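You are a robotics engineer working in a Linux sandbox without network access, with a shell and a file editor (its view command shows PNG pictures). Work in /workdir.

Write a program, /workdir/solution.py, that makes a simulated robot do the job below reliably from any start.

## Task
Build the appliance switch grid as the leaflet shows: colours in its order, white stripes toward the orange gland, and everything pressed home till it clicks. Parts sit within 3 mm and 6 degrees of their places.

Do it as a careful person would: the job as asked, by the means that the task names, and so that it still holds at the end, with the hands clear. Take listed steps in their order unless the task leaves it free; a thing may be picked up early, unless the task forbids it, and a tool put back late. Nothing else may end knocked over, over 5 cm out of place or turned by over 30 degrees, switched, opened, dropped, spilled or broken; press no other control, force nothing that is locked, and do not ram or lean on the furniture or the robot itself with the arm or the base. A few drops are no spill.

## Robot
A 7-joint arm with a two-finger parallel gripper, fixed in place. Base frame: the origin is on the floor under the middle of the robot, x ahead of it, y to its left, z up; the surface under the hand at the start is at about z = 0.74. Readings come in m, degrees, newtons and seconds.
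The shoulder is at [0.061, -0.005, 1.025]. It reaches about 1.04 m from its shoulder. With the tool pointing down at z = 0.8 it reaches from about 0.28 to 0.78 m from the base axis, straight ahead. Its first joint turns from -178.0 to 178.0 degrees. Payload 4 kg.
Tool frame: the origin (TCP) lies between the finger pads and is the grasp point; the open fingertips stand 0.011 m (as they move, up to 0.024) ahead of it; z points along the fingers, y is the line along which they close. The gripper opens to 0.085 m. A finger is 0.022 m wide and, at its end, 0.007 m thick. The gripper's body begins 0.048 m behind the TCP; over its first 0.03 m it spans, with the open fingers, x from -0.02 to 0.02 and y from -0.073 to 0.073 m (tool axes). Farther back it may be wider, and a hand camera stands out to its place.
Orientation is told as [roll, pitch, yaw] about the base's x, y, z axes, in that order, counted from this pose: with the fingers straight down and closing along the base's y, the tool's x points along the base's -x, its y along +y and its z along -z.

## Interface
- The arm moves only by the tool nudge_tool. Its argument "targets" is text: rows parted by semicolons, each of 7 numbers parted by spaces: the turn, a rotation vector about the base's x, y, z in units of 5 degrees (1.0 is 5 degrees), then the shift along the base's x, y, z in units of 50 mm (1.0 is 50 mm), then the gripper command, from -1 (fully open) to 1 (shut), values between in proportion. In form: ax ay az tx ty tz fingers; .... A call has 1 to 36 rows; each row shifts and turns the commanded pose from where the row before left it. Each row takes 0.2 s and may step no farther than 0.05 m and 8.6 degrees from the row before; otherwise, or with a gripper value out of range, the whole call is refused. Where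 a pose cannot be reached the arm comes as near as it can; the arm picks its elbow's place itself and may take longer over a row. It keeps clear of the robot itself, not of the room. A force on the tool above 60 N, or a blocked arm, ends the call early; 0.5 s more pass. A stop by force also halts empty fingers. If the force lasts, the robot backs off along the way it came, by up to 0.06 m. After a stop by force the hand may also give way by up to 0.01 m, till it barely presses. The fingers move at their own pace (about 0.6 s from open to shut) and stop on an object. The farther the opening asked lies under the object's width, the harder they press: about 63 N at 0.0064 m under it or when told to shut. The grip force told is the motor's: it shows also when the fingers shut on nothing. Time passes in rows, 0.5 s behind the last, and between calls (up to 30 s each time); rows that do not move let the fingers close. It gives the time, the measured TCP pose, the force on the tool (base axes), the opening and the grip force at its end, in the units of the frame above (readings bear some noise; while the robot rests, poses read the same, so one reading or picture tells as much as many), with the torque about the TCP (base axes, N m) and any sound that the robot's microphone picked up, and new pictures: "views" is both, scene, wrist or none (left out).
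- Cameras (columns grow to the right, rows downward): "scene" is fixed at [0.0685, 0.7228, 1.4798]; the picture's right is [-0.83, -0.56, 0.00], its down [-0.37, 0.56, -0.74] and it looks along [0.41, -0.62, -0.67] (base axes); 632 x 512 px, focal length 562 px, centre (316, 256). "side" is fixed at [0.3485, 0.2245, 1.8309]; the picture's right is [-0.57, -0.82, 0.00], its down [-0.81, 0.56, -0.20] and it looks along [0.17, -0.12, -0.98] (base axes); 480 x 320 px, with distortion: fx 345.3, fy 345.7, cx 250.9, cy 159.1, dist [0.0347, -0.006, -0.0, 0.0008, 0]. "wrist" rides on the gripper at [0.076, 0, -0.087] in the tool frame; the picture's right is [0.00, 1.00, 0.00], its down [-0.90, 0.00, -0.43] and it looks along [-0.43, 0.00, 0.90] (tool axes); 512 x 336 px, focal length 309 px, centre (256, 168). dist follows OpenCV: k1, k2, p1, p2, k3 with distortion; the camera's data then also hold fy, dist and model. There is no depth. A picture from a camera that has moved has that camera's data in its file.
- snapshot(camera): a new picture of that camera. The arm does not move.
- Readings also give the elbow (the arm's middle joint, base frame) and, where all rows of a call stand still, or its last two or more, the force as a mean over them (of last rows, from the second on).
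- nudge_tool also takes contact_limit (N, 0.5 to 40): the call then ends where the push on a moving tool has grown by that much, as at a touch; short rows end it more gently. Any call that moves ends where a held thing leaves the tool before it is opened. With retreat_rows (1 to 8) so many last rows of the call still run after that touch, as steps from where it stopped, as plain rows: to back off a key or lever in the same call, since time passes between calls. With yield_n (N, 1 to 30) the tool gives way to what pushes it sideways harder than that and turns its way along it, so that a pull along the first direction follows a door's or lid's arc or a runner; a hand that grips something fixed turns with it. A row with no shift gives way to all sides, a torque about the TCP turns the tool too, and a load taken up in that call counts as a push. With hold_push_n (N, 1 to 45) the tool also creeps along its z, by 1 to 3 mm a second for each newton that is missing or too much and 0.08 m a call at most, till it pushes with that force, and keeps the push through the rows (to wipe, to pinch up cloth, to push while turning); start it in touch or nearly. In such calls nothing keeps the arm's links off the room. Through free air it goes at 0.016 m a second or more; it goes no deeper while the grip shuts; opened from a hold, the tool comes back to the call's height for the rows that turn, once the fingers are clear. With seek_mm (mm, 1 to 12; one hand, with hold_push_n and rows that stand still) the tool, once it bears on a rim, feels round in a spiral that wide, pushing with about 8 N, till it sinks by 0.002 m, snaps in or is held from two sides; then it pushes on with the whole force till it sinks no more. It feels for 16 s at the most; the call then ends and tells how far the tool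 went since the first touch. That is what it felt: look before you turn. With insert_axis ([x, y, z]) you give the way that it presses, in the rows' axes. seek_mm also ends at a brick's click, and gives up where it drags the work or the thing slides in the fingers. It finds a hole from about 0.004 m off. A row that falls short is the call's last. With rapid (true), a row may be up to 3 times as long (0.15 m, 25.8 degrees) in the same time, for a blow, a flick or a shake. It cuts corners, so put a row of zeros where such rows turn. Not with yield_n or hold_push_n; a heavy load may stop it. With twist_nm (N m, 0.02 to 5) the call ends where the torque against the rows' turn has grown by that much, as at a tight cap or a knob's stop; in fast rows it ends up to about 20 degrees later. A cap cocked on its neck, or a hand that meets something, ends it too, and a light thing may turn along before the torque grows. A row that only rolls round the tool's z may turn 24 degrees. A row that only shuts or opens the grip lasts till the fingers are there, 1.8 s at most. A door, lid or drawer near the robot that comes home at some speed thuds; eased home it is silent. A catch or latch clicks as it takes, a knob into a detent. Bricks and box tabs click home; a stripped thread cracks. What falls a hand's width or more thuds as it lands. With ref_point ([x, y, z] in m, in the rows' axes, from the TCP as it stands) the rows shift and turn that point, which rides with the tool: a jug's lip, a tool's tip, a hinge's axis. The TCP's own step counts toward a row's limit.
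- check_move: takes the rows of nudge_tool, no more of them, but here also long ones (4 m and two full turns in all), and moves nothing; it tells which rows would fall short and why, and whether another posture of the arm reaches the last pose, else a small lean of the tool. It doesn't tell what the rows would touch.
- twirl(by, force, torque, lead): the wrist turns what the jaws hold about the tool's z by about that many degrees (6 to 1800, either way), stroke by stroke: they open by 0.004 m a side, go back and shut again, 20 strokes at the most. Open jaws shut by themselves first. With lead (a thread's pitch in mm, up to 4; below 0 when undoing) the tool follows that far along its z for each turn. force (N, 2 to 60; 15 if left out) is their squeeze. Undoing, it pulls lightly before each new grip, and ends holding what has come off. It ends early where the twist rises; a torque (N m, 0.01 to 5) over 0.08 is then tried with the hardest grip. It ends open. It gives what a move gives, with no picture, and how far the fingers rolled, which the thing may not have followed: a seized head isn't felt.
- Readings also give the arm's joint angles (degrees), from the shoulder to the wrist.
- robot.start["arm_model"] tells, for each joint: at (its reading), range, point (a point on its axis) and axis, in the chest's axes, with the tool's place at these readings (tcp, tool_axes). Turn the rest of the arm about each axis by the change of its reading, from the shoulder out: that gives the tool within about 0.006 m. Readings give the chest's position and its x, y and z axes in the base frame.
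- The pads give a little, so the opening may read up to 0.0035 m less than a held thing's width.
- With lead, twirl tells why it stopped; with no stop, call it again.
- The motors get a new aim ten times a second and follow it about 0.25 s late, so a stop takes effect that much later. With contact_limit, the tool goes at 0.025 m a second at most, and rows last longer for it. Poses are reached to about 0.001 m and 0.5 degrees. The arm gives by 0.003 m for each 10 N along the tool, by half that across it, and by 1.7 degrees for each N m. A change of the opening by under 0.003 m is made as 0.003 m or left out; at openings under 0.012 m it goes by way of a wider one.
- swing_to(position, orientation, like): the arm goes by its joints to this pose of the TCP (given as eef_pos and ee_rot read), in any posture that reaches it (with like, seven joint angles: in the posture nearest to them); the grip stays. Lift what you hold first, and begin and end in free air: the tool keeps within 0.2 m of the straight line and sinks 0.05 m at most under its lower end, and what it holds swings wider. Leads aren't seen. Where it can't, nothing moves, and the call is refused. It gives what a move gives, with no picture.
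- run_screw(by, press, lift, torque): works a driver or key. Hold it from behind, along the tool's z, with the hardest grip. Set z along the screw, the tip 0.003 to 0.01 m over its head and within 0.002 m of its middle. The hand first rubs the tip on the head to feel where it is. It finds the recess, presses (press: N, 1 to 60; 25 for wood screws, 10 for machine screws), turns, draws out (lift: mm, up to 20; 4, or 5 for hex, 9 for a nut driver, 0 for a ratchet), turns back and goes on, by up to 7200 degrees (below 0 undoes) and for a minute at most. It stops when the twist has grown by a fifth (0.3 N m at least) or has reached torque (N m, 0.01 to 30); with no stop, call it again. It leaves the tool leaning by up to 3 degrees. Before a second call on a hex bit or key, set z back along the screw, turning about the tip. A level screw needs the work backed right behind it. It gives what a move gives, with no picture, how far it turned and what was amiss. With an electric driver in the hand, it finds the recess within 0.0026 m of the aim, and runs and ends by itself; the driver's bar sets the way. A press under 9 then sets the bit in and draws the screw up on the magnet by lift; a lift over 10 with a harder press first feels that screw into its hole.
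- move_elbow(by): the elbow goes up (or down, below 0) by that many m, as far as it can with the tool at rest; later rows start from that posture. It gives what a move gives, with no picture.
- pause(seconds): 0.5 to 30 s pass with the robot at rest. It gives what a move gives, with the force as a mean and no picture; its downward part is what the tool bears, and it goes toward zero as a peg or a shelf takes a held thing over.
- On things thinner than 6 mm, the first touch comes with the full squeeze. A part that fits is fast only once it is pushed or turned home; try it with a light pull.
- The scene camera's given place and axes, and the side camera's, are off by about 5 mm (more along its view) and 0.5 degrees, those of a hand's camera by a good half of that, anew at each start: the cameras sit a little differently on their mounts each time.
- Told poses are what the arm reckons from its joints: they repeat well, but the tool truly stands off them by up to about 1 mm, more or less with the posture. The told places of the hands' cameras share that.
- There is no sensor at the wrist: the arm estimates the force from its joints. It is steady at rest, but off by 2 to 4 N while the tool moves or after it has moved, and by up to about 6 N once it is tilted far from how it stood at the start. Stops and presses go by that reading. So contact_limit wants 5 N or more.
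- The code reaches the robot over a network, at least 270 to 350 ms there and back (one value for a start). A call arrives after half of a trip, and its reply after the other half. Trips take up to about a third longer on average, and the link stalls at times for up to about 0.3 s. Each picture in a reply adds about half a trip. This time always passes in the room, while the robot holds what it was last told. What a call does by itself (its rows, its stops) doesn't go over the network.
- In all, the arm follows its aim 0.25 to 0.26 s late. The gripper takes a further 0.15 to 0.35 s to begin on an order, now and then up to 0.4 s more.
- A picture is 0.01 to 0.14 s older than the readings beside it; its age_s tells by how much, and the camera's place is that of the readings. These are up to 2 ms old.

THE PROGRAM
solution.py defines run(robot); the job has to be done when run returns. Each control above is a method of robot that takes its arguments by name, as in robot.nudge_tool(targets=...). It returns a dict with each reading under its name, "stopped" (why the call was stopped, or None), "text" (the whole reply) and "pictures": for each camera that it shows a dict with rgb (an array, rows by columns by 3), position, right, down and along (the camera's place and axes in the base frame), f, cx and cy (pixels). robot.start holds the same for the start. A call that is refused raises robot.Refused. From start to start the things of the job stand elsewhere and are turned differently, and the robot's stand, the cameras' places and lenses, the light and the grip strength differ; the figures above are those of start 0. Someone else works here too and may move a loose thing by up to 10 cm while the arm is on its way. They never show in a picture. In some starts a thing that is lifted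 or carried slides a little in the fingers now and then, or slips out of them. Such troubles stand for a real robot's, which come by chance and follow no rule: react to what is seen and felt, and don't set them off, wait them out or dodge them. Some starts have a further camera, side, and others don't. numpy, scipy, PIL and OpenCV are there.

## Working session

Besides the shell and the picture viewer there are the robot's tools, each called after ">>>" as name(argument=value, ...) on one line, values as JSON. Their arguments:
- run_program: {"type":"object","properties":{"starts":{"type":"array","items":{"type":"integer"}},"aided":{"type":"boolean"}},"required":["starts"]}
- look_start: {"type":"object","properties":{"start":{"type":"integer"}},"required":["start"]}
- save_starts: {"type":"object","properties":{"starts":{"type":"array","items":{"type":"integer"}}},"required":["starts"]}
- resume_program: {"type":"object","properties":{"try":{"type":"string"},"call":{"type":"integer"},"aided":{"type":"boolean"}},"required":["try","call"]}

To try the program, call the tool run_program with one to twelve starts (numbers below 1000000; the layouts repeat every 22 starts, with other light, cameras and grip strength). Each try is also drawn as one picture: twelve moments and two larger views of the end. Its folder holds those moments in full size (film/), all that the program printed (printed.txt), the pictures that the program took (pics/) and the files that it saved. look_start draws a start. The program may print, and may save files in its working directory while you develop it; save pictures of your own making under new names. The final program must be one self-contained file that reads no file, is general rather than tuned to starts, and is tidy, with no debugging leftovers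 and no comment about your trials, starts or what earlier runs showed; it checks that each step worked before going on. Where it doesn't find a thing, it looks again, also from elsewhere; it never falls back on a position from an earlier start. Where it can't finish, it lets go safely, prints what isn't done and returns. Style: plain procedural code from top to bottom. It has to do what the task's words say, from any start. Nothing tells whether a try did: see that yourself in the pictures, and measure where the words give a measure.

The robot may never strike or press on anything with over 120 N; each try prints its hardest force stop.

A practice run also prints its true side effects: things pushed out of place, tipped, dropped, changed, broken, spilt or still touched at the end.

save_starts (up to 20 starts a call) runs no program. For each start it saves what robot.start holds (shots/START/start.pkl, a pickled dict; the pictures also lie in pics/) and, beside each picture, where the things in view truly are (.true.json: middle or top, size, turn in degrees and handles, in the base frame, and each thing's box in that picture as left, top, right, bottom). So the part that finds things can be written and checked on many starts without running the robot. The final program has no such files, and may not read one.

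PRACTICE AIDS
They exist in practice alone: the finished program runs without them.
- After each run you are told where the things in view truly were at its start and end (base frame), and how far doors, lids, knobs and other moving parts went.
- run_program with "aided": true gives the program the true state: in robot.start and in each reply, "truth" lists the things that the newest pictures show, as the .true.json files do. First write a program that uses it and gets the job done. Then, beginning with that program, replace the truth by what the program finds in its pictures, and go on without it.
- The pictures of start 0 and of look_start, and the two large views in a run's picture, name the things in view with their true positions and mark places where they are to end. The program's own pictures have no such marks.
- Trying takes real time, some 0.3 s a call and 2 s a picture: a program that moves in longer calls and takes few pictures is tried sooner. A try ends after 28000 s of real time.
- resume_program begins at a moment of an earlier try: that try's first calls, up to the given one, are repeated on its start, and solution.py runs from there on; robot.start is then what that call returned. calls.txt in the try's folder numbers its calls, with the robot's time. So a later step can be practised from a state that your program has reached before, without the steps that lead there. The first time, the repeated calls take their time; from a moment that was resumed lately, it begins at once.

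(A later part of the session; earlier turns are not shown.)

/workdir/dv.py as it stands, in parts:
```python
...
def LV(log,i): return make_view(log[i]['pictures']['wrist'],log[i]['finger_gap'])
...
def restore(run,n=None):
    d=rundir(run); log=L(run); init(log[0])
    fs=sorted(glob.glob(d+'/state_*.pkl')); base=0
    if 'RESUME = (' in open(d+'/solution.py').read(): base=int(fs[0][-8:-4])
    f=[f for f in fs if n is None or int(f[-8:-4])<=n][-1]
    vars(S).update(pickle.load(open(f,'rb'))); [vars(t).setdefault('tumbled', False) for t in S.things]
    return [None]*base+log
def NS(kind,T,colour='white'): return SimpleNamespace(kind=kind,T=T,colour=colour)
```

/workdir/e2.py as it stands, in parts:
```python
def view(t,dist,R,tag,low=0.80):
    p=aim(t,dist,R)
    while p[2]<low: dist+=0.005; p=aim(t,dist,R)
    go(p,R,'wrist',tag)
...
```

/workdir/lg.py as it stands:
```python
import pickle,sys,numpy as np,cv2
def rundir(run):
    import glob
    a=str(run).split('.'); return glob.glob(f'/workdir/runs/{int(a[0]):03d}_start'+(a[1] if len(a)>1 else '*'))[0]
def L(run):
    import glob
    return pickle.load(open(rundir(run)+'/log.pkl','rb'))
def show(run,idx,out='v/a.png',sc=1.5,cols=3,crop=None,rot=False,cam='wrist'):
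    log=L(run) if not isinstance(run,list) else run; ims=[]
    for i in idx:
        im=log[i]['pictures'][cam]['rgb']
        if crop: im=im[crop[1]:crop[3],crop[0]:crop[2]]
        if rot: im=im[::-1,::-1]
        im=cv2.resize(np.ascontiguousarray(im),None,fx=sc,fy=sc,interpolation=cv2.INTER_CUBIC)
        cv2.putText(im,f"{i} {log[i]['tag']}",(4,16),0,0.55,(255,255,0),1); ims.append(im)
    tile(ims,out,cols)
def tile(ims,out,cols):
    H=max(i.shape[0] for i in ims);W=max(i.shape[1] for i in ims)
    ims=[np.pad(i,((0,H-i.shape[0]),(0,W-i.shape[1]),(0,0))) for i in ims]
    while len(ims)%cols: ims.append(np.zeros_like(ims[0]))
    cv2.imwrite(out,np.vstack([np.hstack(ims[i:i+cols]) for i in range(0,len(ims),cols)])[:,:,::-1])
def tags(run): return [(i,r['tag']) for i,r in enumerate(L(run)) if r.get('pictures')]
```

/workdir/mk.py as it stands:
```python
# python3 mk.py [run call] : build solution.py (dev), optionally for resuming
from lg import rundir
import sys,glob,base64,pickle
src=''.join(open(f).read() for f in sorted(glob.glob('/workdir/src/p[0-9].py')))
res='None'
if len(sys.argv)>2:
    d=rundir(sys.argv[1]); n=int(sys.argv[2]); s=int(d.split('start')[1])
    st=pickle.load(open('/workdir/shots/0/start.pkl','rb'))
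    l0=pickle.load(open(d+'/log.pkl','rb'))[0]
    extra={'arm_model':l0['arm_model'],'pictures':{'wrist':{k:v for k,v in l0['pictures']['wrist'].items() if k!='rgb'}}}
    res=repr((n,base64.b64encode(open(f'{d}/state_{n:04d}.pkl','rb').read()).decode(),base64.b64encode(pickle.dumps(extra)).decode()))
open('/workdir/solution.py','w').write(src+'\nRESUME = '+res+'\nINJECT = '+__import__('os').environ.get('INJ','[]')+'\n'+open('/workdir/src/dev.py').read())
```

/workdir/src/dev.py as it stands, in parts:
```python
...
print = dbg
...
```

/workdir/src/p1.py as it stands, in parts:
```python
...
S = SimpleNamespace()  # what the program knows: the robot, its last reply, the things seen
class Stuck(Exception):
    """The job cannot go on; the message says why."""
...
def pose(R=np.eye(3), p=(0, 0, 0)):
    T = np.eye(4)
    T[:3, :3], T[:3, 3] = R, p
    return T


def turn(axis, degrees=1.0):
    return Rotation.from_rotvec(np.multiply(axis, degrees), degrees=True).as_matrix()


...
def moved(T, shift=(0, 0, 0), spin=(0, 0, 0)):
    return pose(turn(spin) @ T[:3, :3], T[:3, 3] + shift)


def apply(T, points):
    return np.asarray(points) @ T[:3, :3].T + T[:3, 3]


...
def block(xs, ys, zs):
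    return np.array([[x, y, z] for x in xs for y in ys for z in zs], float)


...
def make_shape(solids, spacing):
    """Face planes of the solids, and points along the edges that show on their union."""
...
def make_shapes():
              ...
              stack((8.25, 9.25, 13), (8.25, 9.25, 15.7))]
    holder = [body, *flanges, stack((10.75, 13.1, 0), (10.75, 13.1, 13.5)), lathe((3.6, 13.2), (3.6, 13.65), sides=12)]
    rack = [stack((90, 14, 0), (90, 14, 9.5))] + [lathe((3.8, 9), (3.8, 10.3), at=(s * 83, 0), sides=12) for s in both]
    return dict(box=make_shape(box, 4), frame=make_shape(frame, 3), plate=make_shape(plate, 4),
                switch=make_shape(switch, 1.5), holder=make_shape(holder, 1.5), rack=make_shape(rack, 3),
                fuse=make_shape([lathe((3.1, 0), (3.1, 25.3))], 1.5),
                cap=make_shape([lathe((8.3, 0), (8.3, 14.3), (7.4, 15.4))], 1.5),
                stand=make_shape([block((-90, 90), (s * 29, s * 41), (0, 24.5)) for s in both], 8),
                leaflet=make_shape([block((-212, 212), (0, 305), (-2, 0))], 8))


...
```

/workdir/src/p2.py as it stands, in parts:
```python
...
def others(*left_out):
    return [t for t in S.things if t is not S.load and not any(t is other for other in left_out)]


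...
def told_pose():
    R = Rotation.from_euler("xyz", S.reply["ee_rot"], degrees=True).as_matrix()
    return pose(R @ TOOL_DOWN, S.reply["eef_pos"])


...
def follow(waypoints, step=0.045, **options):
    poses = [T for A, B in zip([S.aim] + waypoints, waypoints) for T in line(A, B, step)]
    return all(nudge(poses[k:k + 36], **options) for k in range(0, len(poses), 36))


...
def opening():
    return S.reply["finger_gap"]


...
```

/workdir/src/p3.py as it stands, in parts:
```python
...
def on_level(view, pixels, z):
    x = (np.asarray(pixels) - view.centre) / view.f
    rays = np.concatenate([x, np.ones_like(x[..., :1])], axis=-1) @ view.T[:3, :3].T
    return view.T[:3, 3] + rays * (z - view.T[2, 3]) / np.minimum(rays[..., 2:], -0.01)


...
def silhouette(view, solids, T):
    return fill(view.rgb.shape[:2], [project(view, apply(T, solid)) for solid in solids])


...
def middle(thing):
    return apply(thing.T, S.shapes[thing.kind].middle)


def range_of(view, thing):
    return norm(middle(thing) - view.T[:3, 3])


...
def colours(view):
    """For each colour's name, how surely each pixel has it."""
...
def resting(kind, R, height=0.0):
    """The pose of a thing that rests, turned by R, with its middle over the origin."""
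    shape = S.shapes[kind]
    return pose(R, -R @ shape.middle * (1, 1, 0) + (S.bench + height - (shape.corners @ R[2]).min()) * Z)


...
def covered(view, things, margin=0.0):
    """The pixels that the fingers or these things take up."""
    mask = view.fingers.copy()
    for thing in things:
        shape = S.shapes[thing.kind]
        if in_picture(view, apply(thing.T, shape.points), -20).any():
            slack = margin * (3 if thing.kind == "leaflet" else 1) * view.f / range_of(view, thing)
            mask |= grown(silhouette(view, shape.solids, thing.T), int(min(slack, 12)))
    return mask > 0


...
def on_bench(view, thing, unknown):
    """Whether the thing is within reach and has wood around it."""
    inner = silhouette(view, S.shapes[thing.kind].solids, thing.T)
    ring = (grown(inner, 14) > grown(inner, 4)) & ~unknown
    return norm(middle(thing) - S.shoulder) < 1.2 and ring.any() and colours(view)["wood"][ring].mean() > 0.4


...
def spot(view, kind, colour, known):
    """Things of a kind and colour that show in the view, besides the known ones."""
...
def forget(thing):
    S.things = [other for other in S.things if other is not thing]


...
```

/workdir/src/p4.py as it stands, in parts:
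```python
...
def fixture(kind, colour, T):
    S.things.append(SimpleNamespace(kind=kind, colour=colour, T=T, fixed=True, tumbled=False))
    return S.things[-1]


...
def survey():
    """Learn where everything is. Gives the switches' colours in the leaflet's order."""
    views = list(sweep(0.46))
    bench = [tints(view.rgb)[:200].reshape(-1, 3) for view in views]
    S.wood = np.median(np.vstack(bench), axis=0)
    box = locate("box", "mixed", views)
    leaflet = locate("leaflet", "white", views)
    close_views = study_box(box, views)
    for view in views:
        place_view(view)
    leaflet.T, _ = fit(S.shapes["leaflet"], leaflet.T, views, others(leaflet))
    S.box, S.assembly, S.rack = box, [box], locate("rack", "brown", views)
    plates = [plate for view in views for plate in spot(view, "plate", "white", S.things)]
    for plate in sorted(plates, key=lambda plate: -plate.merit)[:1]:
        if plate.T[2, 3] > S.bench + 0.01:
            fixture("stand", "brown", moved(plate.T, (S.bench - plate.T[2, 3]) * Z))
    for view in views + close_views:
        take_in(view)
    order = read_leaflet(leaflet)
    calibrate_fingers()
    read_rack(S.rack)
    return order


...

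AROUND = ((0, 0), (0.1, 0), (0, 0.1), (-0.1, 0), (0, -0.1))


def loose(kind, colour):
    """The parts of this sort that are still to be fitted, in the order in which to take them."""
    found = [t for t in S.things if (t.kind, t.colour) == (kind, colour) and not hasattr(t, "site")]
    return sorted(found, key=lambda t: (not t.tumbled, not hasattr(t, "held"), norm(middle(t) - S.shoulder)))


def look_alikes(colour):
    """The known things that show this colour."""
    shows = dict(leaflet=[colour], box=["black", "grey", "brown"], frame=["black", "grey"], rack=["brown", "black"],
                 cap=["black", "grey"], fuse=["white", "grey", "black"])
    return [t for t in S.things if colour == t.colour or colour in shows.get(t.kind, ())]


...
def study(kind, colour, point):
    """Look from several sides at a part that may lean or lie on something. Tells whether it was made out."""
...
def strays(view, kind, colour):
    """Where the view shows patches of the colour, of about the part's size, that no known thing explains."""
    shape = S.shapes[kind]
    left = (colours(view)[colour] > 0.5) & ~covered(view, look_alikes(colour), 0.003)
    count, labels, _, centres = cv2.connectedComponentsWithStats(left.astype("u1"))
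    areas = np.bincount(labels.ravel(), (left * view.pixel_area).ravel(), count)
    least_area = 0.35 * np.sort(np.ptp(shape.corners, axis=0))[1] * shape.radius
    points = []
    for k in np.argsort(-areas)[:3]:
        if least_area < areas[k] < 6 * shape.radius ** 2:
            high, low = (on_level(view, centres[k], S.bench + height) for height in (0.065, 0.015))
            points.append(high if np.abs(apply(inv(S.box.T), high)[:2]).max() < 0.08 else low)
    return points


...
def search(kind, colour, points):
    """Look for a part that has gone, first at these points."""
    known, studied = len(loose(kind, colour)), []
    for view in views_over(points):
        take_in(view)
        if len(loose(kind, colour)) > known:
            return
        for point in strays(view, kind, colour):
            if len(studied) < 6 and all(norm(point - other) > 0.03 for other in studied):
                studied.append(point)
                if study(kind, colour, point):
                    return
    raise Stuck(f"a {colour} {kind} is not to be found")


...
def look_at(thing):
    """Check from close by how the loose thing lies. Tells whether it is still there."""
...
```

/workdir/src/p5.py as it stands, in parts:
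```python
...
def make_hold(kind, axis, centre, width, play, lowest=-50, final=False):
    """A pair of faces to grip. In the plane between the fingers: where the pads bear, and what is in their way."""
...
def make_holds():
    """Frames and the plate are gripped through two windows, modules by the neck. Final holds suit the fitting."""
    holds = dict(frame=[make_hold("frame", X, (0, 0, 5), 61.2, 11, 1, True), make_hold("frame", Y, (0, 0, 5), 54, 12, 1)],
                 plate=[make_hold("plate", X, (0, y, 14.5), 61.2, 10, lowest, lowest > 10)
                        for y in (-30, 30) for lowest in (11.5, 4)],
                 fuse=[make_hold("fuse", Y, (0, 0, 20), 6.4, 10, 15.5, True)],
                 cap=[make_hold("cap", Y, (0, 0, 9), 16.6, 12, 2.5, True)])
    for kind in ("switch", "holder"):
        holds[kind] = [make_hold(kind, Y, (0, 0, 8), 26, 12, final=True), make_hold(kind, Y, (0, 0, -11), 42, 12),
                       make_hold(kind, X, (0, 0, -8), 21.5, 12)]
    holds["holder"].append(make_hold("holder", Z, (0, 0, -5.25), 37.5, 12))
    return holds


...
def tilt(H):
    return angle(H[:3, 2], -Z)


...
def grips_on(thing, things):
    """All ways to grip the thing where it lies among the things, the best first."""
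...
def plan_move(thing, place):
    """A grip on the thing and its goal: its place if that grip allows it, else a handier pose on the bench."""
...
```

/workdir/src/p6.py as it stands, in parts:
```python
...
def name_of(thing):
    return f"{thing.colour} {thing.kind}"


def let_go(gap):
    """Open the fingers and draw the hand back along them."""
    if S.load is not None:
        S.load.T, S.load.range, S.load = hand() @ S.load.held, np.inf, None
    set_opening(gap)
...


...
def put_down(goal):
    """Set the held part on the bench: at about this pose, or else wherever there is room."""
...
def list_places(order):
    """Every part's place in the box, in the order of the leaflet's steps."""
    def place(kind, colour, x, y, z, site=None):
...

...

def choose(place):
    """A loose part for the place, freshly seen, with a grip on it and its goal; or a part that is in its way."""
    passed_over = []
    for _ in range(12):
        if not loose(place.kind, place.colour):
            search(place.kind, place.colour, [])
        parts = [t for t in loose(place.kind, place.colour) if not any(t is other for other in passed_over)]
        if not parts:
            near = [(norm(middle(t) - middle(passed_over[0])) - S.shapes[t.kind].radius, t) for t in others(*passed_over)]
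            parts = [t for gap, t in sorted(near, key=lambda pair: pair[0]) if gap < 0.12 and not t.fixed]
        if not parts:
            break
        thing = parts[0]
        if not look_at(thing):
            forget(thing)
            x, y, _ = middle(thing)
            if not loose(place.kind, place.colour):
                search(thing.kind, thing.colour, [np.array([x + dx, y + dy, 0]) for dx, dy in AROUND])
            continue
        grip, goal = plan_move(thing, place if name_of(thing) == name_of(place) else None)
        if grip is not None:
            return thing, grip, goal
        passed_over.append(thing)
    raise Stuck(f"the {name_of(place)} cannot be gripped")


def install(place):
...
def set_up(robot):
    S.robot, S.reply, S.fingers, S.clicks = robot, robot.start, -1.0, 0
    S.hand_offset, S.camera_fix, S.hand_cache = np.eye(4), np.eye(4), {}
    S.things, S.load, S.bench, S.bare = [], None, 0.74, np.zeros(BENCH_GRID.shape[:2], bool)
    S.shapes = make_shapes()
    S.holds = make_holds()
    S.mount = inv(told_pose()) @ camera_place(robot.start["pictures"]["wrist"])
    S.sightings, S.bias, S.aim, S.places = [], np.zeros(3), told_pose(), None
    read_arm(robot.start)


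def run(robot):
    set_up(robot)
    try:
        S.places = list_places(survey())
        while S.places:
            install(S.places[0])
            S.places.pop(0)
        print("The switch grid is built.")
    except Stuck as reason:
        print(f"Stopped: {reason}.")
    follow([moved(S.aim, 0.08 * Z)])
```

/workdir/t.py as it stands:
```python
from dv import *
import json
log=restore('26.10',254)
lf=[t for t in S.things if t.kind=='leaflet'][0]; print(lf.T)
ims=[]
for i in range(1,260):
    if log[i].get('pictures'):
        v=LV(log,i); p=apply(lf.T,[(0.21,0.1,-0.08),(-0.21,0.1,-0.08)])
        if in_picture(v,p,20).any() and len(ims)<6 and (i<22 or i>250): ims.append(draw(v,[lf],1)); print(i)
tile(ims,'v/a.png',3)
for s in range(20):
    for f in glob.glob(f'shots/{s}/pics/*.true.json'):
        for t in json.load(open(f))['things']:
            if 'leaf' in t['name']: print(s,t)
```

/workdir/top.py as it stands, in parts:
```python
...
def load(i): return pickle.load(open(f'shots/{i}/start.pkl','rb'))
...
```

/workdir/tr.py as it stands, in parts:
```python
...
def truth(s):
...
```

View /workdir/v/a.png

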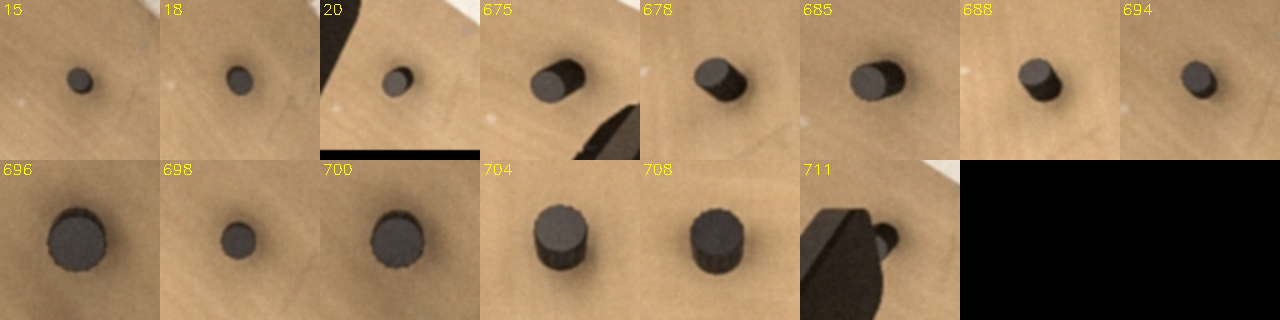

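```bash
cd /workdir && sed -i 's/range(1,260)/range(1,len(log))/' t.py && python3 t.py | tail -5
```

```text
 [ 0.      0.      0.      1.    ]]
17
19
21
257
```

View /workdir/v/a.png

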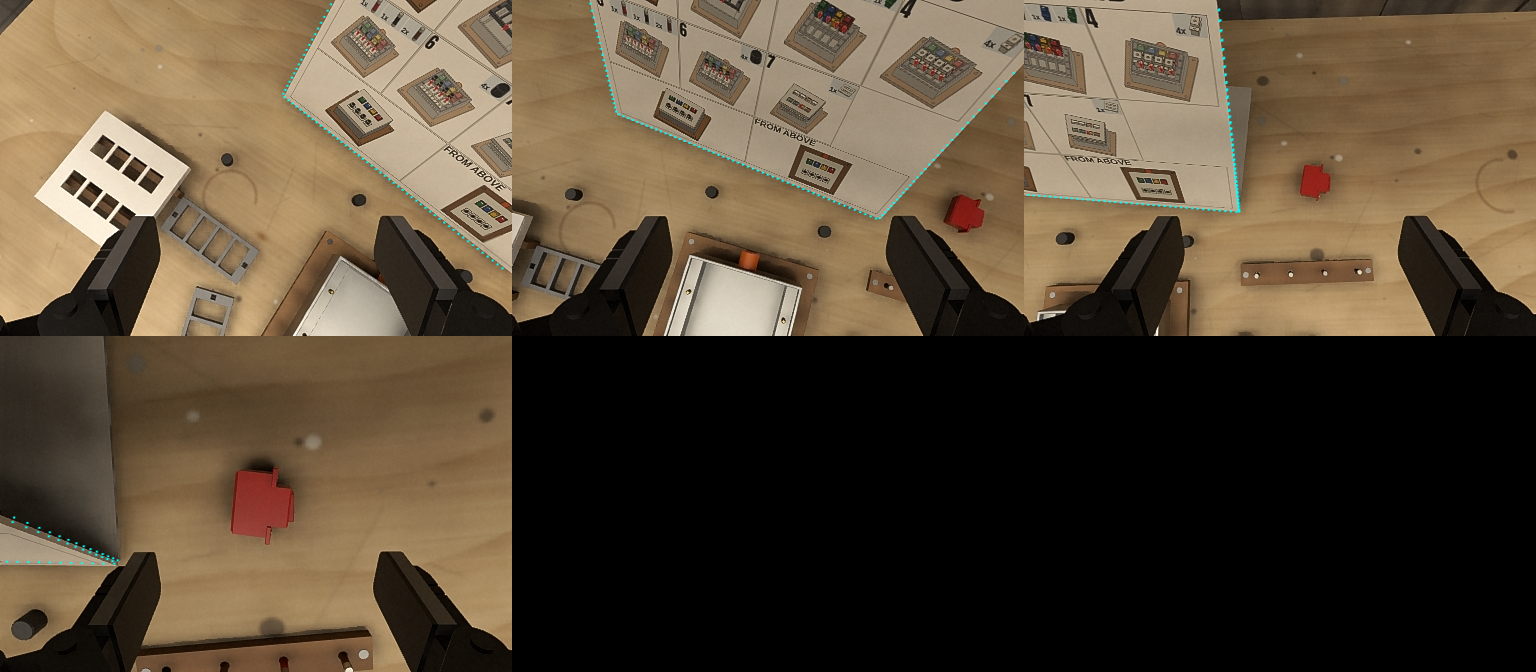

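```bash
cd /workdir && cat > t.py <<'E'
from dv import *
log=restore('26.10',254)
lf=[t for t in S.things if t.kind=='leaflet'][0]
v=LV(log,21); F=lf.T@pose(turn(X,-60))
print(apply(inv(F),on_level(v,np.array([[226.,88],[216,211]]),S.bench+.002)))
E
python3 t.py; grep -h " merit " runs/026_start5/out.txt | head -8
```

```text
[[0.209  0.1924 0.0004]
 [0.2139 0.001  0.0004]]
[63] grey frame [0.33 0.14 0.74] tilt 0 merit 1.78 grip 61 0 1.28 final
[80] grey frame [0.39 0.11 0.74] tilt 0 merit 1.8 grip 61 0 0.68 final
[87] grey frame [0.37 0.2  0.74] tilt 0 merit 1.8 grip 61 0 0.44 final
[109] grey frame [0.56 0.22 0.74] tilt 0 merit 1.66 grip 61 0 0.16 final
[131] green switch [ 0.44 -0.01  0.75] tilt 85 merit 1.75 grip 42 5 1.06 (array([0.38, 0.4 , 0.75]), 85, 5)
[146] green switch [0.38 0.4  0.75] tilt 85 merit 1.72 grip 26 15 0.84 (array([0.38, 0.4 , 0.76]), 0, 70)
[162] green switch [0.38 0.4  0.76] tilt 0 merit 1.68 grip 26 0 0.16 final
[186] blue switch [ 0.29 -0.13  0.75] tilt 85 merit 1.69 grip 26 10 1.28 (array([ 0.38, -0.42,  0.75]), 85, 10)
```

```bash
cd /workdir && cat > bench.py <<'E'
# all cap/holder candidates in all views of runs, with features
from dv import *
import re,json,os
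rows=[]
for run in sys.argv[1:]:
    log=restore(run,None); d=rundir(run); fs=sorted(glob.glob(d+'/state_*.pkl')); calls=[int(f[-8:-4]) for f in fs]
    s=int(d.split('start')[1]); truth=[]
    for l in open(d+'/out.txt'):
        m=re.match(r'\[(\d+)\] \w+ (\w+) \[(.*?)\] tilt',l)
        if m: truth.append((m[2],np.array(m[3].split(),float)))
        m2=re.search(r'array\(\[(.*?)\]',l)
        if m and m2: truth.append((m[2],np.array(m2[1].split(','),float)))
    for f in glob.glob(f'shots/{s%22}/pics/*.true.json'):
        for t in json.load(open(f))['things']:
            if 'centre' in t: truth.append((t['name'].split()[-1],np.array(t['centre'])))
    old=believable
    for i,r in enumerate(log):
        if not r or not r.get('pictures') or i==0: continue
        if not re.search('view_from',r['tag']): continue
        k=max([0]+[j for j,c in enumerate(calls) if c<=i]); vars(S).update(pickle.load(open(fs[k],'rb'))); S.load=None
        v=LV(log,i)
        for kind,colour in (('cap','black'),('holder','white')):
            def believable(view,thing,unknown):
                ok=old(view,thing,unknown)
                if thing.shown>.3 and thing.merit>.9 and thing.filled>.45:
                    light=view.light[(silhouette(view,S.shapes[thing.kind].solids,thing.T)>0)&~unknown]
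                    dist=min([norm((p-middle(thing))[:2]) for k_,p in truth if k_==kind]+[1])
                    rows.append(dict(run=run,i=i,kind=kind,p=middle(thing),rng=range_of(view,thing),shown=thing.shown,filled=thing.filled,framed=thing.framed,support=thing.support,merit=thing.merit,bench=on_bench(view,thing,unknown),l15=np.percentile(light,15),l50=np.percentile(light,50),l80=np.percentile(light,80),dist=dist,ok=ok,up=thing.T[2,2]))
                return ok
            spot(v,kind,colour,[t for t in S.things if t.fixed or t.kind!=kind])
    believable=old
pickle.dump(rows,open(f'v/bench_{os.getpid()}.pkl','wb'))
E
rm -f v/bench_*.pkl; (python3 bench.py 25.0 25.2 25.3 25.4 26.5 &  python3 bench.py 26.6 26.7 26.8 26.9 26.10; wait) ; cat > t.py <<'E'
import pickle,glob,numpy as np
R=[r for f in glob.glob('v/bench_*.pkl') for r in pickle.load(open(f,'rb'))]
for kind in ('cap','holder'):
  for name,sel in (('real',lambda r:r['dist']<.015),('ghost',lambda r:r['dist']>=.015)):
    for lo,hi in ((0,.3),(.3,2)):
        Q=[r for r in R if r['kind']==kind and sel(r) and lo<r['rng']<=hi and r['shown']>.6 and r['bench'] and r['merit']>1.05 and r['filled']>.6]
        if Q: print(kind,name,lo,len(Q),'ok',sum(r['ok'] for r in Q),*[f"{k} {np.percentile([r[k] for r in Q],[0,5,50,95,100]).round(2)}" for k in ('merit','support','l15','l50')])
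E
python3 t.py
```

```text
(no output)
```

```bash
cd /workdir && ls -la v/bench*; python3 -c "
import pickle,glob
for f in glob.glob('v/bench_*.pkl'): print(len(pickle.load(open(f,'rb'))))"; grep -n "def believable" -A3 src/p3.py | head; python3 - <<'E'
from lg import *
print([r['tag'] for r in L('26.10') if r.get('pictures')][:5])
E
```

```text
-rw-r--r-- 1 agent agent 5 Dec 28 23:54 v/bench_5182.pkl
-rw-r--r-- 1 agent agent 5 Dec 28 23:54 v/bench_5183.pkl
0
0
324:def believable(view, thing, unknown):
325-    shown = 0.15 if thing.kind == "leaflet" else 0.6
326-    if thing.shown < shown or thing.filled < 0.6 or thing.merit < 1.05 or not on_bench(view, thing, unknown):
327-        return False
['start', 'take_view<view_from<sweep<survey<survey', 'take_view<view_from<sweep<survey<survey', 'take_view<view_from<sweep<survey<survey', 'take_view<view_from<sweep<survey<survey']
```

```bash
cd /workdir && sed -i 's/^from dv import \*/from dv import *\nimport dv/; s/            spot(v,kind/            dv.believable=believable; spot(v,kind/; s/^    believable=old/    dv.believable=believable=old/' bench.py && rm -f v/bench_*.pkl; time (python3 bench.py 25.0 25.2 25.3 25.4 26.5 &  python3 bench.py 26.6 26.7 26.8 26.9 26.10; wait) ; python3 t.py
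```

```text
cap real 0 129 ok 123 merit [1.49 1.62 1.71 1.8  1.84] support [0.75 0.76 0.84 0.89 0.96] l15 [-1.91 -1.7  -1.2  -0.88 -0.71] l50 [-1.2  -1.13 -0.83 -0.56 -0.47]
cap real 0.3 239 ok 225 merit [1.42 1.5  1.67 1.77 1.82] support [0.68 0.76 0.86 0.9  0.96] l15 [-2.19 -1.83 -1.5  -0.84 -0.76] l50 [-1.74 -1.27 -0.99 -0.64 -0.53]
cap ghost 0 51 ok 29 merit [1.6  1.63 1.67 1.72 1.8 ] support [0.74 0.77 0.8  0.86 0.89] l15 [-1.63 -1.59 -1.07 -0.68 -0.67] l50 [-1.14 -1.01 -0.72 -0.56 -0.55]
cap ghost 0.3 62 ok 50 merit [1.06 1.2  1.62 1.71 1.78] support [0.64 0.65 0.82 0.89 0.91] l15 [-1.72 -1.62 -1.37 -0.68 -0.67] l50 [-1.45 -1.26 -0.85 -0.52 -0.51]
holder real 0 184 ok 184 merit [1.18 1.52 1.68 1.83 1.88] support [0.55 0.73 0.83 0.91 0.94] l15 [-0.57 -0.33  0.03  0.35  0.4 ] l50 [-0.21  0.25  0.4   0.54  0.68]
holder real 0.3 183 ok 183 merit [1.06 1.36 1.67 1.82 1.88] support [0.43 0.68 0.83 0.9  0.94] l15 [-0.52 -0.44 -0.12  0.21  0.39] l50 [-0.11  0.09  0.42  0.55  0.66]
holder ghost 0.3 5 ok 3 merit [1.07 1.07 1.1  1.29 1.33] support [0.37 0.37 0.38 0.5  0.51] l15 [-0.73 -0.67 -0.17  0.19  0.21] l50 [-0.64 -0.59 -0.15  0.23  0.24]
real	2m23.480s
user	4m35.064s
sys	0m1.895s
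```

```bash
cd /workdir && cat > t.py <<'E'
import pickle,glob,numpy as np
R=[r for f in glob.glob('v/bench_*.pkl') for r in pickle.load(open(f,'rb'))]
G={}
for r in R:
    if r['dist']>=.015 and r['shown']>.45 and r['bench'] and r['merit']>1.0 and r['filled']>.55:
        k=next((k for k in G if k[:2]==(r['run'],r['kind']) and np.hypot(k[2]-r['p'][0],k[3]-r['p'][1])<.02),(r['run'],r['kind'],*np.round(r['p'][:2],3).tolist()))
        G.setdefault(k,[]).append(r)
for k,Q in G.items(): print(k,len(Q),'ok',sum(r['ok'] for r in Q),*[f"{n} {min(r[n] for r in Q):.2f}..{max(r[n] for r in Q):.2f}" for n in ('rng','merit','support','l15','up')],Q[0]['i'])
print([ (r['run'],r['i'],round(r['shown'],2),round(r['merit'],2)) for r in R if r['run']=='26.7' and r['kind']=='cap' and np.hypot(r['p'][0]-.534,r['p'][1]-.403)<.02])
E
python3 t.py
```

```text
('25.0', 'cap', 0.625, -0.243) 1 ok 0 rng 0.22..0.22 merit 1.04..1.04 support 0.57..0.57 l15 -1.27..-1.27 up 0.00..0.00 51
('25.0', 'cap', 0.502, 0.353) 1 ok 0 rng 0.22..0.22 merit 1.00..1.00 support 0.40..0.40 l15 -1.46..-1.46 up 0.00..0.00 522
('25.2', 'cap', 0.16, 0.222) 1 ok 1 rng 0.55..0.55 merit 1.22..1.22 support 0.64..0.64 l15 -1.23..-1.23 up 0.00..0.00 10
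('25.2', 'cap', 0.625, 0.461) 1 ok 1 rng 0.47..0.47 merit 1.28..1.28 support 0.73..0.73 l15 -1.11..-1.11 up 0.00..0.00 26
('25.3', 'holder', 0.16, -0.483) 1 ok 0 rng 0.60..0.60 merit 1.21..1.21 support 0.60..0.60 l15 -0.17..-0.17 up 1.00..1.00 2
('25.3', 'holder', 0.354, 0.706) 1 ok 0 rng 0.59..0.59 merit 1.10..1.10 support 0.38..0.38 l15 -0.44..-0.44 up 0.09..0.09 6
('25.3', 'cap', 0.805, -0.704) 2 ok 0 rng 0.57..0.66 merit 1.09..1.31 support 0.65..0.89 l15 -1.35..-0.68 up 0.00..0.00 16
('25.3', 'holder', 0.906, -0.17) 2 ok 1 rng 0.41..0.49 merit 1.01..1.33 support 0.39..0.51 l15 0.21..0.21 up 0.09..1.00 16
('25.3', 'holder', 0.501, -0.709) 1 ok 1 rng 0.46..0.46 merit 1.10..1.10 support 0.37..0.37 l15 -0.17..-0.17 up 0.09..0.09 189
('25.3', 'cap', 0.807, 0.7) 1 ok 0 rng 0.55..0.55 merit 1.02..1.02 support 0.67..0.67 l15 -0.69..-0.69 up 0.00..0.00 206
('25.3', 'holder', 0.157, -0.236) 1 ok 0 rng 0.26..0.26 merit 1.04..1.04 support 0.26..0.26 l15 -0.23..-0.23 up 0.09..0.09 216
('25.3', 'cap', 0.358, -0.704) 1 ok 0 rng 0.47..0.47 merit 1.50..1.50 support 0.83..0.83 l15 -0.80..-0.80 up 0.00..0.00 417
('25.4', 'cap', 0.214, -0.154) 1 ok 0 rng 0.55..0.55 merit 1.26..1.26 support 0.81..0.81 l15 -1.59..-1.59 up 0.00..0.00 2
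('25.4', 'holder', 0.544, -0.51) 1 ok 0 rng 0.51..0.51 merit 1.07..1.07 support 0.47..0.47 l15 -0.73..-0.73 up 1.00..1.00 2
('25.4', 'cap', 1.124, -0.096) 1 ok 0 rng 0.64..0.64 merit 1.06..1.06 support 0.74..0.74 l15 -0.88..-0.88 up 0.00..0.00 16
('25.4', 'cap', 0.967, -0.507) 1 ok 0 rng 0.60..0.60 merit 1.00..1.00 support 0.60..0.60 l15 -0.97..-0.97 up 1.00..1.00 16
('25.4', 'holder', 1.129, -0.064) 1 ok 0 rng 0.64..0.64 merit 1.04..1.04 support 0.49..0.49 l15 -0.73..-0.73 up 1.00..1.00 16
('25.4', 'holder', 1.0, -0.081) 1 ok 0 rng 0.56..0.56 merit 1.30..1.30 support 0.52..0.52 l15 0.15..0.15 up 0.09..0.09 16
('26.5', 'cap', 0.163, 0.222) 1 ok 1 rng 0.55..0.55 merit 1.28..1.28 support 0.70..0.70 l15 -1.28..-1.28 up 0.00..0.00 12
('26.5', 'cap', 0.389, 0.704) 1 ok 1 rng 0.59..0.59 merit 1.36..1.36 support 0.82..0.82 l15 -0.95..-0.95 up 0.00..0.00 12
('26.5', 'holder', 0.361, 0.709) 1 ok 0 rng 0.59..0.59 merit 1.15..1.15 support 0.50..0.50 l15 -0.47..-0.47 up 1.00..1.00 12
('26.5', 'cap', 0.794, -0.706) 1 ok 0 rng 0.57..0.57 merit 1.08..1.08 support 0.69..0.69 l15 -1.63..-1.63 up 0.00..0.00 24
('26.6', 'cap', 0.825, -0.702) 2 ok 1 rng 0.57..0.66 merit 1.31..1.34 support 0.74..0.78 l15 -1.41..-0.85 up 0.00..0.00 26
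('26.6', 'cap', 0.607, 0.394) 1 ok 0 rng 0.23..0.23 merit 1.02..1.02 support 0.57..0.57 l15 -1.30..-1.30 up 0.00..0.00 704
('26.7', 'cap', 0.632, 0.265) 84 ok 55 rng 0.18..0.50 merit 1.49..1.72 support 0.74..0.89 l15 -1.63..-0.67 up 0.00..1.00 13
('26.7', 'cap', 0.382, 0.703) 1 ok 0 rng 0.59..0.59 merit 1.05..1.05 support 0.65..0.65 l15 -0.49..-0.49 up 0.00..0.00 19
('26.7', 'holder', 0.469, 0.715) 1 ok 0 rng 0.57..0.57 merit 1.05..1.05 support 0.40..0.40 l15 -0.50..-0.50 up 0.09..0.09 24
('26.7', 'cap', 0.827, -0.706) 2 ok 1 rng 0.58..0.67 merit 1.20..1.20 support 0.65..0.66 l15 -1.56..-0.85 up 0.00..0.00 30
('26.7', 'holder', 0.843, -0.235) 1 ok 0 rng 0.22..0.22 merit 1.19..1.19 support 0.33..0.33 l15 -0.11..-0.11 up 1.00..1.00 492
('26.8', 'cap', 1.128, -0.314) 1 ok 0 rng 0.71..0.71 merit 1.01..1.01 support 0.68..0.68 l15 -0.60..-0.60 up 0.00..0.00 32
('26.8', 'holder', 0.819, -0.003) 1 ok 0 rng 0.24..0.24 merit 1.03..1.03 support 0.31..0.31 l15 -0.28..-0.28 up 0.09..0.09 491
('26.9', 'holder', 0.468, 0.717) 1 ok 0 rng 0.58..0.58 merit 1.13..1.13 support 0.46..0.46 l15 -0.63..-0.63 up 0.09..0.09 20
('26.9', 'cap', 0.686, 0.322) 2 ok 0 rng 0.23..0.56 merit 1.02..1.21 support 0.57..0.63 l15 -0.97..-0.96 up 0.00..1.00 24
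('26.9', 'cap', 0.826, -0.703) 2 ok 2 rng 0.58..0.66 merit 1.20..1.31 support 0.65..0.73 l15 -1.72..-1.00 up 0.00..0.00 26
('26.9', 'cap', 1.126, -0.295) 1 ok 0 rng 0.71..0.71 merit 1.22..1.22 support 0.82..0.82 l15 -0.94..-0.94 up 0.00..0.00 28
('26.9', 'holder', 0.938, -0.217) 1 ok 0 rng 0.59..0.59 merit 1.04..1.04 support 0.41..0.41 l15 -0.25..-0.25 up 1.00..1.00 28
('26.9', 'holder', 0.883, 0.18) 1 ok 0 rng 0.21..0.21 merit 1.10..1.10 support 0.31..0.31 l15 -0.09..-0.09 up 0.09..0.09 614
('26.9', 'cap', 0.551, 0.307) 1 ok 0 rng 0.22..0.22 merit 1.16..1.16 support 0.66..0.66 l15 -1.08..-1.08 up 0.00..0.00 666
('26.9', 'cap', 0.609, 0.308) 1 ok 0 rng 0.22..0.22 merit 1.13..1.13 support 0.48..0.48 l15 -1.14..-1.14 up 1.00..1.00 666
('26.10', 'cap', 0.728, 0.28) 11 ok 11 rng 0.28..0.53 merit 1.60..1.80 support 0.81..0.91 l15 -1.66..-1.03 up 1.00..1.00 5
('26.10', 'cap', 0.671, 0.47) 5 ok 5 rng 0.26..0.53 merit 1.63..1.68 support 0.79..0.91 l15 -1.62..-1.01 up 1.00..1.00 15
('26.10', 'holder', 0.92, 0.038) 1 ok 1 rng 0.48..0.48 merit 1.11..1.11 support 0.38..0.38 l15 0.15..0.15 up 0.09..0.09 21
('26.10', 'holder', 0.864, 0.037) 1 ok 0 rng 0.46..0.46 merit 1.17..1.17 support 0.40..0.40 l15 0.06..0.06 up 1.00..1.00 21
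('26.10', 'holder', 0.92, -0.591) 1 ok 0 rng 0.62..0.62 merit 1.00..1.00 support 0.50..0.50 l15 -0.53..-0.53 up 0.09..0.09 23
[('26.7', 866, np.float64(0.4), np.float64(1.61))]
```

```bash
cd /workdir && python3 - <<'E'
import re
p='src/p5.py'; s=open(p).read()
s=s.replace('''                       make_hold(kind, X, (0, 0, -8), 21.5, 12)]
    holds["holder"].append(make_hold("holder", Z, (0, 0, -5.25), 37.5, 12))
''','''                       make_hold(kind, X, (0, 0, -8), 21.5, 12)]
    holds["holder"].append(make_hold("holder", Z, (0, 0, -5.25), 37.5, 12))
    holds["switch"] += [make_hold("switch", Z, (0, y, -10.5), 27, 12) for y in (-18, 18)]  # beside the rocker
''')
open(p,'w').write(s)
p='src/p1.py'; s=open(p).read()
s=s.replace('''                leaflet=make_shape([block((-212, 212), (0, 305), (-2, 0))], 8))''','''                leaflet=make_shape([block((-212, 212), (0, 305), (-2, 0))], 8),
                foot=make_shape([block((-212, 212), (0, 193), (0, 2))], 8))''')
open(p,'w').write(s)
E
cat > t.py <<'E'
from dv import *
log=restore('26.10',254)
t=loose('switch','red')[0]; t0=time.time()
g,goal=plan_move(t,S.places[0]); print(round(g.hold.width*1000),tilt(g.H),g.cost,goal[:3,3],tilt(goal@g.G),time.time()-t0)
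for kind,R in (('switch',turn(Y,-85)),('holder',turn(Y,-85)),('switch',np.eye(3)),('frame',np.eye(3)),('cap',np.eye(3))):
  print(kind,round(R[2,2]))
  for r in (.2,.25,.3,.8,.86,.92,.98,1.04):
    out=[]
    for yaw in range(0,180 if kind!='cap' else 1,22):
        th=NS(kind,pose(turn(Z,yaw),(r,0,0))@resting(kind,R)); th.tumbled=False
        g=grips_on(th,[]); out.append(f'{g[0].hold.width*1000:.0f}/{tilt(g[0].H):.0f}/{g[0].cost:.1f}' if g else '--')
    print(' ',r,' '.join(out))
E
python3 t.py
```

```text
27 7.066574389261605 2.8646832680244043 [ 0.6391 -0.244   0.7521] 7.066574389261604 0.5389692783355713
switch 0
  0.2 42/35/2.6 42/40/2.6 42/40/3.0 42/40/3.6 42/40/4.4 26/40/3.8 26/40/3.1 26/35/2.8 26/35/2.6
  0.25 42/30/1.9 42/30/1.9 42/35/2.2 42/40/2.8 42/35/3.7 26/20/2.9 26/25/2.3 26/25/1.8 26/25/1.7
  0.3 42/20/1.4 42/20/1.4 42/25/1.6 26/10/2.0 26/15/2.7 26/5/1.9 26/20/1.4 26/15/1.1 26/15/0.9
  0.8 26/5/0.0 26/5/0.1 26/10/0.6 26/20/1.4 27/7/2.9 42/25/2.0 42/10/1.3 26/10/0.9 26/10/0.6
  0.86 26/15/0.8 26/20/1.3 26/25/1.7 27/21/3.8 27/16/3.4 27/16/3.4 42/30/2.0 42/20/1.5 42/20/1.4
  0.92 26/25/1.7 26/30/2.1 26/45/3.4 27/30/5.0 27/25/4.1 27/25/4.1 27/30/4.9 42/35/2.3 42/30/1.9
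  0.98 26/35/3.2 26/45/3.3 -- 27/45/6.3 27/35/5.3 27/40/5.4 27/50/7.7 42/45/4.9 42/40/2.7
  1.04 26/50/5.3 26/60/5.3 -- -- 27/45/7.6 27/50/7.5 -- -- --
holder 0
  0.2 42/40/2.6 42/40/2.6 42/40/3.0 38/40/2.7 38/40/2.7 38/40/2.8 26/40/2.7 26/35/2.3 26/35/2.2
  0.25 42/30/1.9 42/30/1.9 42/35/2.2 38/30/1.9 38/30/1.9 38/30/2.1 26/25/1.8 26/25/1.4 26/25/1.2
  0.3 42/20/1.4 42/20/1.4 38/21/1.6 38/21/1.5 38/21/1.4 26/15/1.6 26/20/0.9 26/15/0.6 26/15/0.5
  0.8 26/5/0.0 26/5/0.1 26/10/0.2 26/20/0.9 38/11/1.1 38/11/1.2 38/11/1.2 26/10/1.0 26/10/0.7
  0.86 26/15/0.4 26/15/0.8 26/25/1.2 38/25/1.7 38/21/1.4 38/21/1.5 38/21/1.7 42/20/1.5 42/20/1.4
  0.92 26/25/1.2 26/30/1.7 26/45/2.9 38/35/2.5 38/30/1.9 38/30/2.0 38/40/2.8 42/35/2.3 42/30/1.9
  0.98 26/35/2.7 26/45/2.8 -- 38/55/4.2 38/40/3.3 38/45/3.4 -- 42/45/5.0 42/40/2.6
  1.04 26/50/4.8 26/60/4.7 -- -- 38/55/5.9 38/60/6.5 -- -- --
switch 1
  0.2 26/25/2.6 26/25/2.7 26/25/3.0 22/35/2.9 22/35/2.7 22/35/2.8 26/25/3.2 26/25/2.8 26/20/2.6
  0.25 26/25/1.6 26/25/1.7 26/15/2.0 22/30/2.0 22/30/1.9 22/30/2.0 26/15/2.1 26/20/1.8 26/20/1.7
  0.3 26/15/0.7 26/15/0.8 26/15/1.1 22/20/1.5 22/20/1.4 22/20/1.4 26/15/1.2 26/20/0.8 26/15/0.7
  0.8 26/10/0.1 26/10/0.1 26/15/0.4 22/10/1.2 22/10/1.1 22/10/1.1 26/15/0.4 26/10/0.2 26/10/0.1
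  0.86 26/20/0.7 26/20/0.9 26/30/2.0 22/20/1.6 22/20/1.4 22/20/1.4 22/30/2.0 26/20/1.2 26/20/0.8
  0.92 26/30/1.8 26/35/2.4 26/50/3.9 22/35/2.3 22/30/1.9 22/35/2.3 26/55/4.9 26/35/2.5 26/30/1.8
  0.98 26/40/3.3 26/50/3.8 -- 22/45/5.8 22/40/4.1 22/40/5.4 -- 26/50/3.9 26/40/3.4
  1.04 -- -- -- -- -- -- -- -- 26/55/6.0
frame 1
  0.2 54/25/3.7 54/25/3.8 61/25/3.2 61/25/2.8 61/25/2.7 61/25/2.8 61/25/3.3 61/30/3.7 54/25/3.6
  0.25 54/20/2.6 61/20/2.6 61/20/2.1 61/20/1.8 61/20/1.7 61/20/1.8 61/15/2.3 61/20/2.5 54/25/2.6
  0.3 54/20/1.7 61/15/1.6 61/20/1.2 61/20/0.8 61/20/0.7 61/20/0.7 61/15/1.4 61/15/1.5 54/20/1.7
  0.8 54/10/1.1 54/10/1.2 61/15/0.3 61/10/0.2 61/10/0.1 61/10/0.1 61/10/0.3 61/20/0.8 54/10/1.1
  0.86 54/20/1.7 54/20/1.7 61/30/1.9 61/20/0.8 61/20/0.7 61/20/0.7 61/25/1.7 54/20/1.8 54/20/1.7
  0.92 54/30/2.8 54/30/3.3 61/50/4.3 61/35/2.4 61/30/1.8 61/30/2.2 61/45/3.6 54/35/3.4 54/30/2.8
  0.98 54/40/3.9 54/45/4.6 -- 61/50/3.8 61/40/3.0 61/45/3.4 -- 54/50/4.8 54/40/4.0
  1.04 54/50/6.3 54/60/7.1 -- -- 61/50/7.6 61/60/8.5 -- -- 54/50/6.5
cap 1
  0.2 17/40/1.6
  0.25 17/30/0.9
  0.3 17/20/0.4
  0.8 17/10/0.1
  0.86 17/20/0.4
  0.92 17/30/0.9
  0.98 17/40/2.1
  1.04 17/60/4.7
```

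```bash
cd /workdir && python3 - <<'E'
def sub(p,a,b):
    s=open(p).read(); assert s.count(a)==1,(p,a,s.count(a)); open(p,'w').write(s.replace(a,b))
sub('src/p3.py','''    shown = 0.15 if thing.kind == "leaflet" else 0.6
    if thing.shown < shown or thing.filled < 0.6 or thing.merit < 1.05 or not on_bench(view, thing, unknown):
        return False
    light = view.light[(silhouette(view, S.shapes[thing.kind].solids, thing.T) > 0) & ~unknown]
    if thing.kind == "cap":
        return np.percentile(light, 15) < -0.85 and thing.framed > 0.65
''','''    shown = 0.15 if thing.kind == "leaflet" else 0.6
    merit = dict(cap=1.4, holder=1.35).get(thing.kind, 1.05)
    if thing.shown < shown or thing.filled < 0.6 or thing.merit < merit or not on_bench(view, thing, unknown):
        return False
    light = view.light[(silhouette(view, S.shapes[thing.kind].solids, thing.T) > 0) & ~unknown]
    if thing.kind == "cap":
        return np.percentile(light, 15) < -0.45
''')
sub('src/p3.py','''slack = margin * (3 if thing.kind == "leaflet" else 1)''','''slack = margin * (3 if thing.kind in ("leaflet", "foot") else 1)''')
sub('src/p4.py','''    S.box, S.assembly, S.rack = box''','''    fixture("foot", "grey", leaflet.T @ pose(turn(X, -60)))
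    S.box, S.assembly, S.rack = box''')
sub('src/p4.py','''    shows = dict(leaflet=[colour], box=["black", "grey", "brown"], frame=["black", "grey"], rack=["brown", "black"],
                 cap=["black", "grey"], fuse=["white", "grey", "black"])
    return [t for t in S.things if colour == t.colour or colour in shows.get(t.kind, ())]
''','''    dark = ["black", "grey", "brown"]
    shows = dict(leaflet=[colour], foot=[colour], box=dark, frame=dark, rack=dark, stand=dark, plate=dark, cap=dark,
                 fuse=["white", *dark])
    return [t for t in S.things if colour == t.colour or colour in shows.get(t.kind, ())]
''')
sub('src/p4.py','''    left = (colours(view)[colour] > 0.5) & ~covered(view, look_alikes(colour), 0.003)
''','''    left = (colours(view)[colour] > 0.5) & ~covered(view, look_alikes(colour), 0.003)
    for plate in [t for t in look_alikes(colour) if t.kind == "plate"]:  # its windows are dark
        left &= silhouette(view, [S.shapes["plate"].corners], plate.T) == 0
''')
sub('src/p4.py','''    """Look for a part that has gone, first at these points."""''','''    """Look for a missing part, first at these points. Tells whether it was found."""''')
sub('src/p4.py','''        if len(loose(kind, colour)) > known:
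            return
''','''        if len(loose(kind, colour)) > known:
            return True
''')
sub('src/p4.py','''                if study(kind, colour, point):
                    return
    raise Stuck(f"a {colour} {kind} is not to be found")
''','''                if study(kind, colour, point):
                    return True
    return False
''')
sub('src/p6.py','''def choose(place):
    """A loose part for the place, freshly seen, with a grip on it and its goal; or a part that is in its way."""
    passed_over = []
    for _ in range(12):
        if not loose(place.kind, place.colour):
            search(place.kind, place.colour, [])
        parts = [t for t in loose(place.kind, place.colour) if not any(t is other for other in passed_over)]
        if not parts:
            near = [(norm(middle(t) - middle(passed_over[0])) - S.shapes[t.kind].radius, t) for t in others(*passed_over)]
            parts = [t for gap, t in sorted(near, key=lambda pair: pair[0]) if gap < 0.12 and not t.fixed]
        if not parts:
            break
        thing = parts[0]
        if not look_at(thing):
            forget(thing)
            x, y, _ = middle(thing)
            if not loose(place.kind, place.colour):
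                search(thing.kind, thing.colour, [np.array([x + dx, y + dy, 0]) for dx, dy in AROUND])
            continue
        grip, goal = plan_move(thing, place if name_of(thing) == name_of(place) else None)
        if grip is not None:
            return thing, grip, goal
        passed_over.append(thing)
    raise Stuck(f"the {name_of(place)} cannot be gripped")
''','''def next_to_move(place, passed_over, last_seen):
    """A loose part for the place, else one that is in its way, else the plate, under which it may lie."""
    if not loose(place.kind, place.colour) and not search(place.kind, place.colour, last_seen):
        parts = [t for t in loose("plate", "white") if t.T[2, 3] > S.bench + 0.01]
    else:
        parts = loose(place.kind, place.colour)
        gaps = [(norm(middle(t) - middle(parts[0])) - S.shapes[t.kind].radius, t) for t in others() if not t.fixed]
        parts += [t for gap, t in sorted(gaps, key=lambda pair: pair[0]) if gap < 0.12]
    for thing in parts:
        if not any(thing is other for other in passed_over):
            return thing
    raise Stuck(f"a {name_of(place)} cannot be {'gripped' if passed_over else 'found'}")


def choose(place):
    """The part to move next, freshly seen, with a grip on it and its goal."""
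    passed_over, last_seen = [], [middle(t) for t in S.things if t.kind == "stand"]
    for _ in range(12):
        thing = next_to_move(place, passed_over, last_seen)
        if look_at(thing):
            grip, goal = plan_move(thing, place if name_of(thing) == name_of(place) else None)
            if grip is not None:
                return thing, grip, goal
            passed_over.append(thing)
        else:
            forget(thing)
            last_seen = [middle(thing) + shift for shift in (0, 0.1 * X, 0.1 * Y, -0.1 * X, -0.1 * Y)]
    raise Stuck(f"a {name_of(place)} cannot be made out")
''')
sub('src/p4.py','''AROUND = ((0, 0), (0.1, 0), (0, 0.1), (-0.1, 0), (0, -0.1))


''','')
sub('src/p6.py','''def run(robot):
    set_up(robot)
    try:
        S.places = list_places(survey())
        while S.places:
            install(S.places[0])
            S.places.pop(0)
        print("The switch grid is built.")
    except Stuck as reason:
        print(f"Stopped: {reason}.")
    follow([moved(S.aim, 0.08 * Z)])
''','''def clear_hand():
    """Put down whatever is still held, and rise clear of the work."""
    try:
        if S.load is not None:
            follow([moved(S.aim, 0.05 * Z)])
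            put_down(None)
    except (Stuck, Dropped, S.robot.Refused):
        S.load = None
        follow([moved(S.aim, -0.3 * Z)], 0.003, contact_limit=6)
        let_go(opening() + 0.01)
    follow([moved(S.aim, 0.08 * Z)])


def run(robot):
    set_up(robot)
    try:
        S.places = list_places(survey())
        while S.places:
            install(S.places[0])
            S.places.pop(0)
        print("The switch grid is built.")
    except (Stuck, robot.Refused) as reason:
        print(f"Stopped: {reason}. Not fitted: {', '.join(map(name_of, S.places)) or 'everything'}.")
    clear_hand()
''')
sub('src/p6.py','''np.zeros(3), told_pose(), None''','''np.zeros(3), told_pose(), []''')
E
grep -n "=====" runs/025_start0/out.txt | cut -c1-60 | tail -10; INJ="[('fuse','travel',0.5)]" python3 mk.py 25.0 450
```

```text
203:[398] ===== 11 holder white clock 890.6
230:[450] ===== 12 fuse brown clock 1003.8
241:[467] ===== 13 fuse brown clock 1040.6
252:[484] ===== 14 fuse black clock 1078.6
263:[501] ===== 15 fuse red clock 1118.5
274:[519] ===== 16 cap black clock 1155.7
289:[542] ===== 17 cap black clock 1201.4
302:[562] ===== 18 cap black clock 1240.2
316:[583] ===== 19 cap black clock 1283.3
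335:[618] ===== 20 plate white clock 1351.3
```

>>> resume_program(try="025_start0", call=450)

```text
start 0: the program ran to its end; ended at 2009 s after 390 calls; force stops 0; side effects: none; picture: runs/027_start0/film.png
truly, at the start (base frame, m): brown fuse middle [0.67, -0.182, 0.753], turned -90.0 degrees; brown fuse middle [0.67, -0.272, 0.753], turned -90.0 degrees; black fuse middle [0.67, -0.137, 0.753], turned -90.0 degrees; red fuse middle [0.67, -0.227, 0.753], turned -90.0 degrees; grid frame middle [0.398, 0.1, 0.745], turned -55.0 degrees; grid frame middle [0.326, 0.326, 0.745], turned -64.0 degrees; washer switch middle [0.317, -0.106, 0.752], turned 86.0 degrees; fridge switch middle [0.602, -0.134, 0.752], turned -165.0 degrees; hood switch middle [0.354, -0.209, 0.752], turned -38.0 degrees; hob switch middle [0.528, -0.206, 0.752], turned 156.0 degrees; fuse holder middle [0.684, -0.062, 0.752], turned -161.0 degrees; fuse holder middle [0.693, 0.15, 0.752], turned -43.0 degrees; fuse holder middle [0.602, -0.246, 0.752], turned 89.0 degrees; fuse holder middle [0.47, -0.29, 0.752], turned -99.0 degrees; fuse cap middle [0.497, 0.221, 0.748], turned 16.0 degrees; fuse cap middle [0.466, 0.274, 0.748], turned -8.0 degrees
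truly, at the end (base frame, m): brown fuse middle [0.648, -0.117, 0.753], turned -38.0 degrees; grid frame middle [0.6, 0.05, 0.791], turned -90.0 degrees; grid frame middle [0.54, 0.05, 0.791], turned -90.0 degrees; washer switch middle [0.599, 0.092, 0.793], turned -90.0 degrees; fridge switch middle [0.599, 0.064, 0.793], turned -90.0 degrees; hood switch middle [0.599, 0.036, 0.793], turned -90.0 degrees; hob switch middle [0.599, 0.008, 0.793], turned -90.0 degrees; fuse holder middle [0.539, 0.036, 0.791], turned -90.0 degrees; fuse holder middle [0.54, 0.008, 0.791], turned -90.0 degrees; fuse holder middle [0.539, 0.064, 0.791], turned -90.0 degrees; fuse holder middle [0.539, 0.092, 0.791], turned -90.0 degrees; fuse cap middle [0.497, 0.221, 0.748], turned 16.0 degrees; fuse cap middle [0.466, 0.274, 0.748], turned -8.0 degrees; fuse cap middle [0.705, 0.06, 0.748], turned 138.0 degrees; fuse cap middle [0.718, 0.406, 0.748], turned -116.0 degrees; cover plate middle [0.342, 0.44, 0.748], turned -90.0 degrees
```

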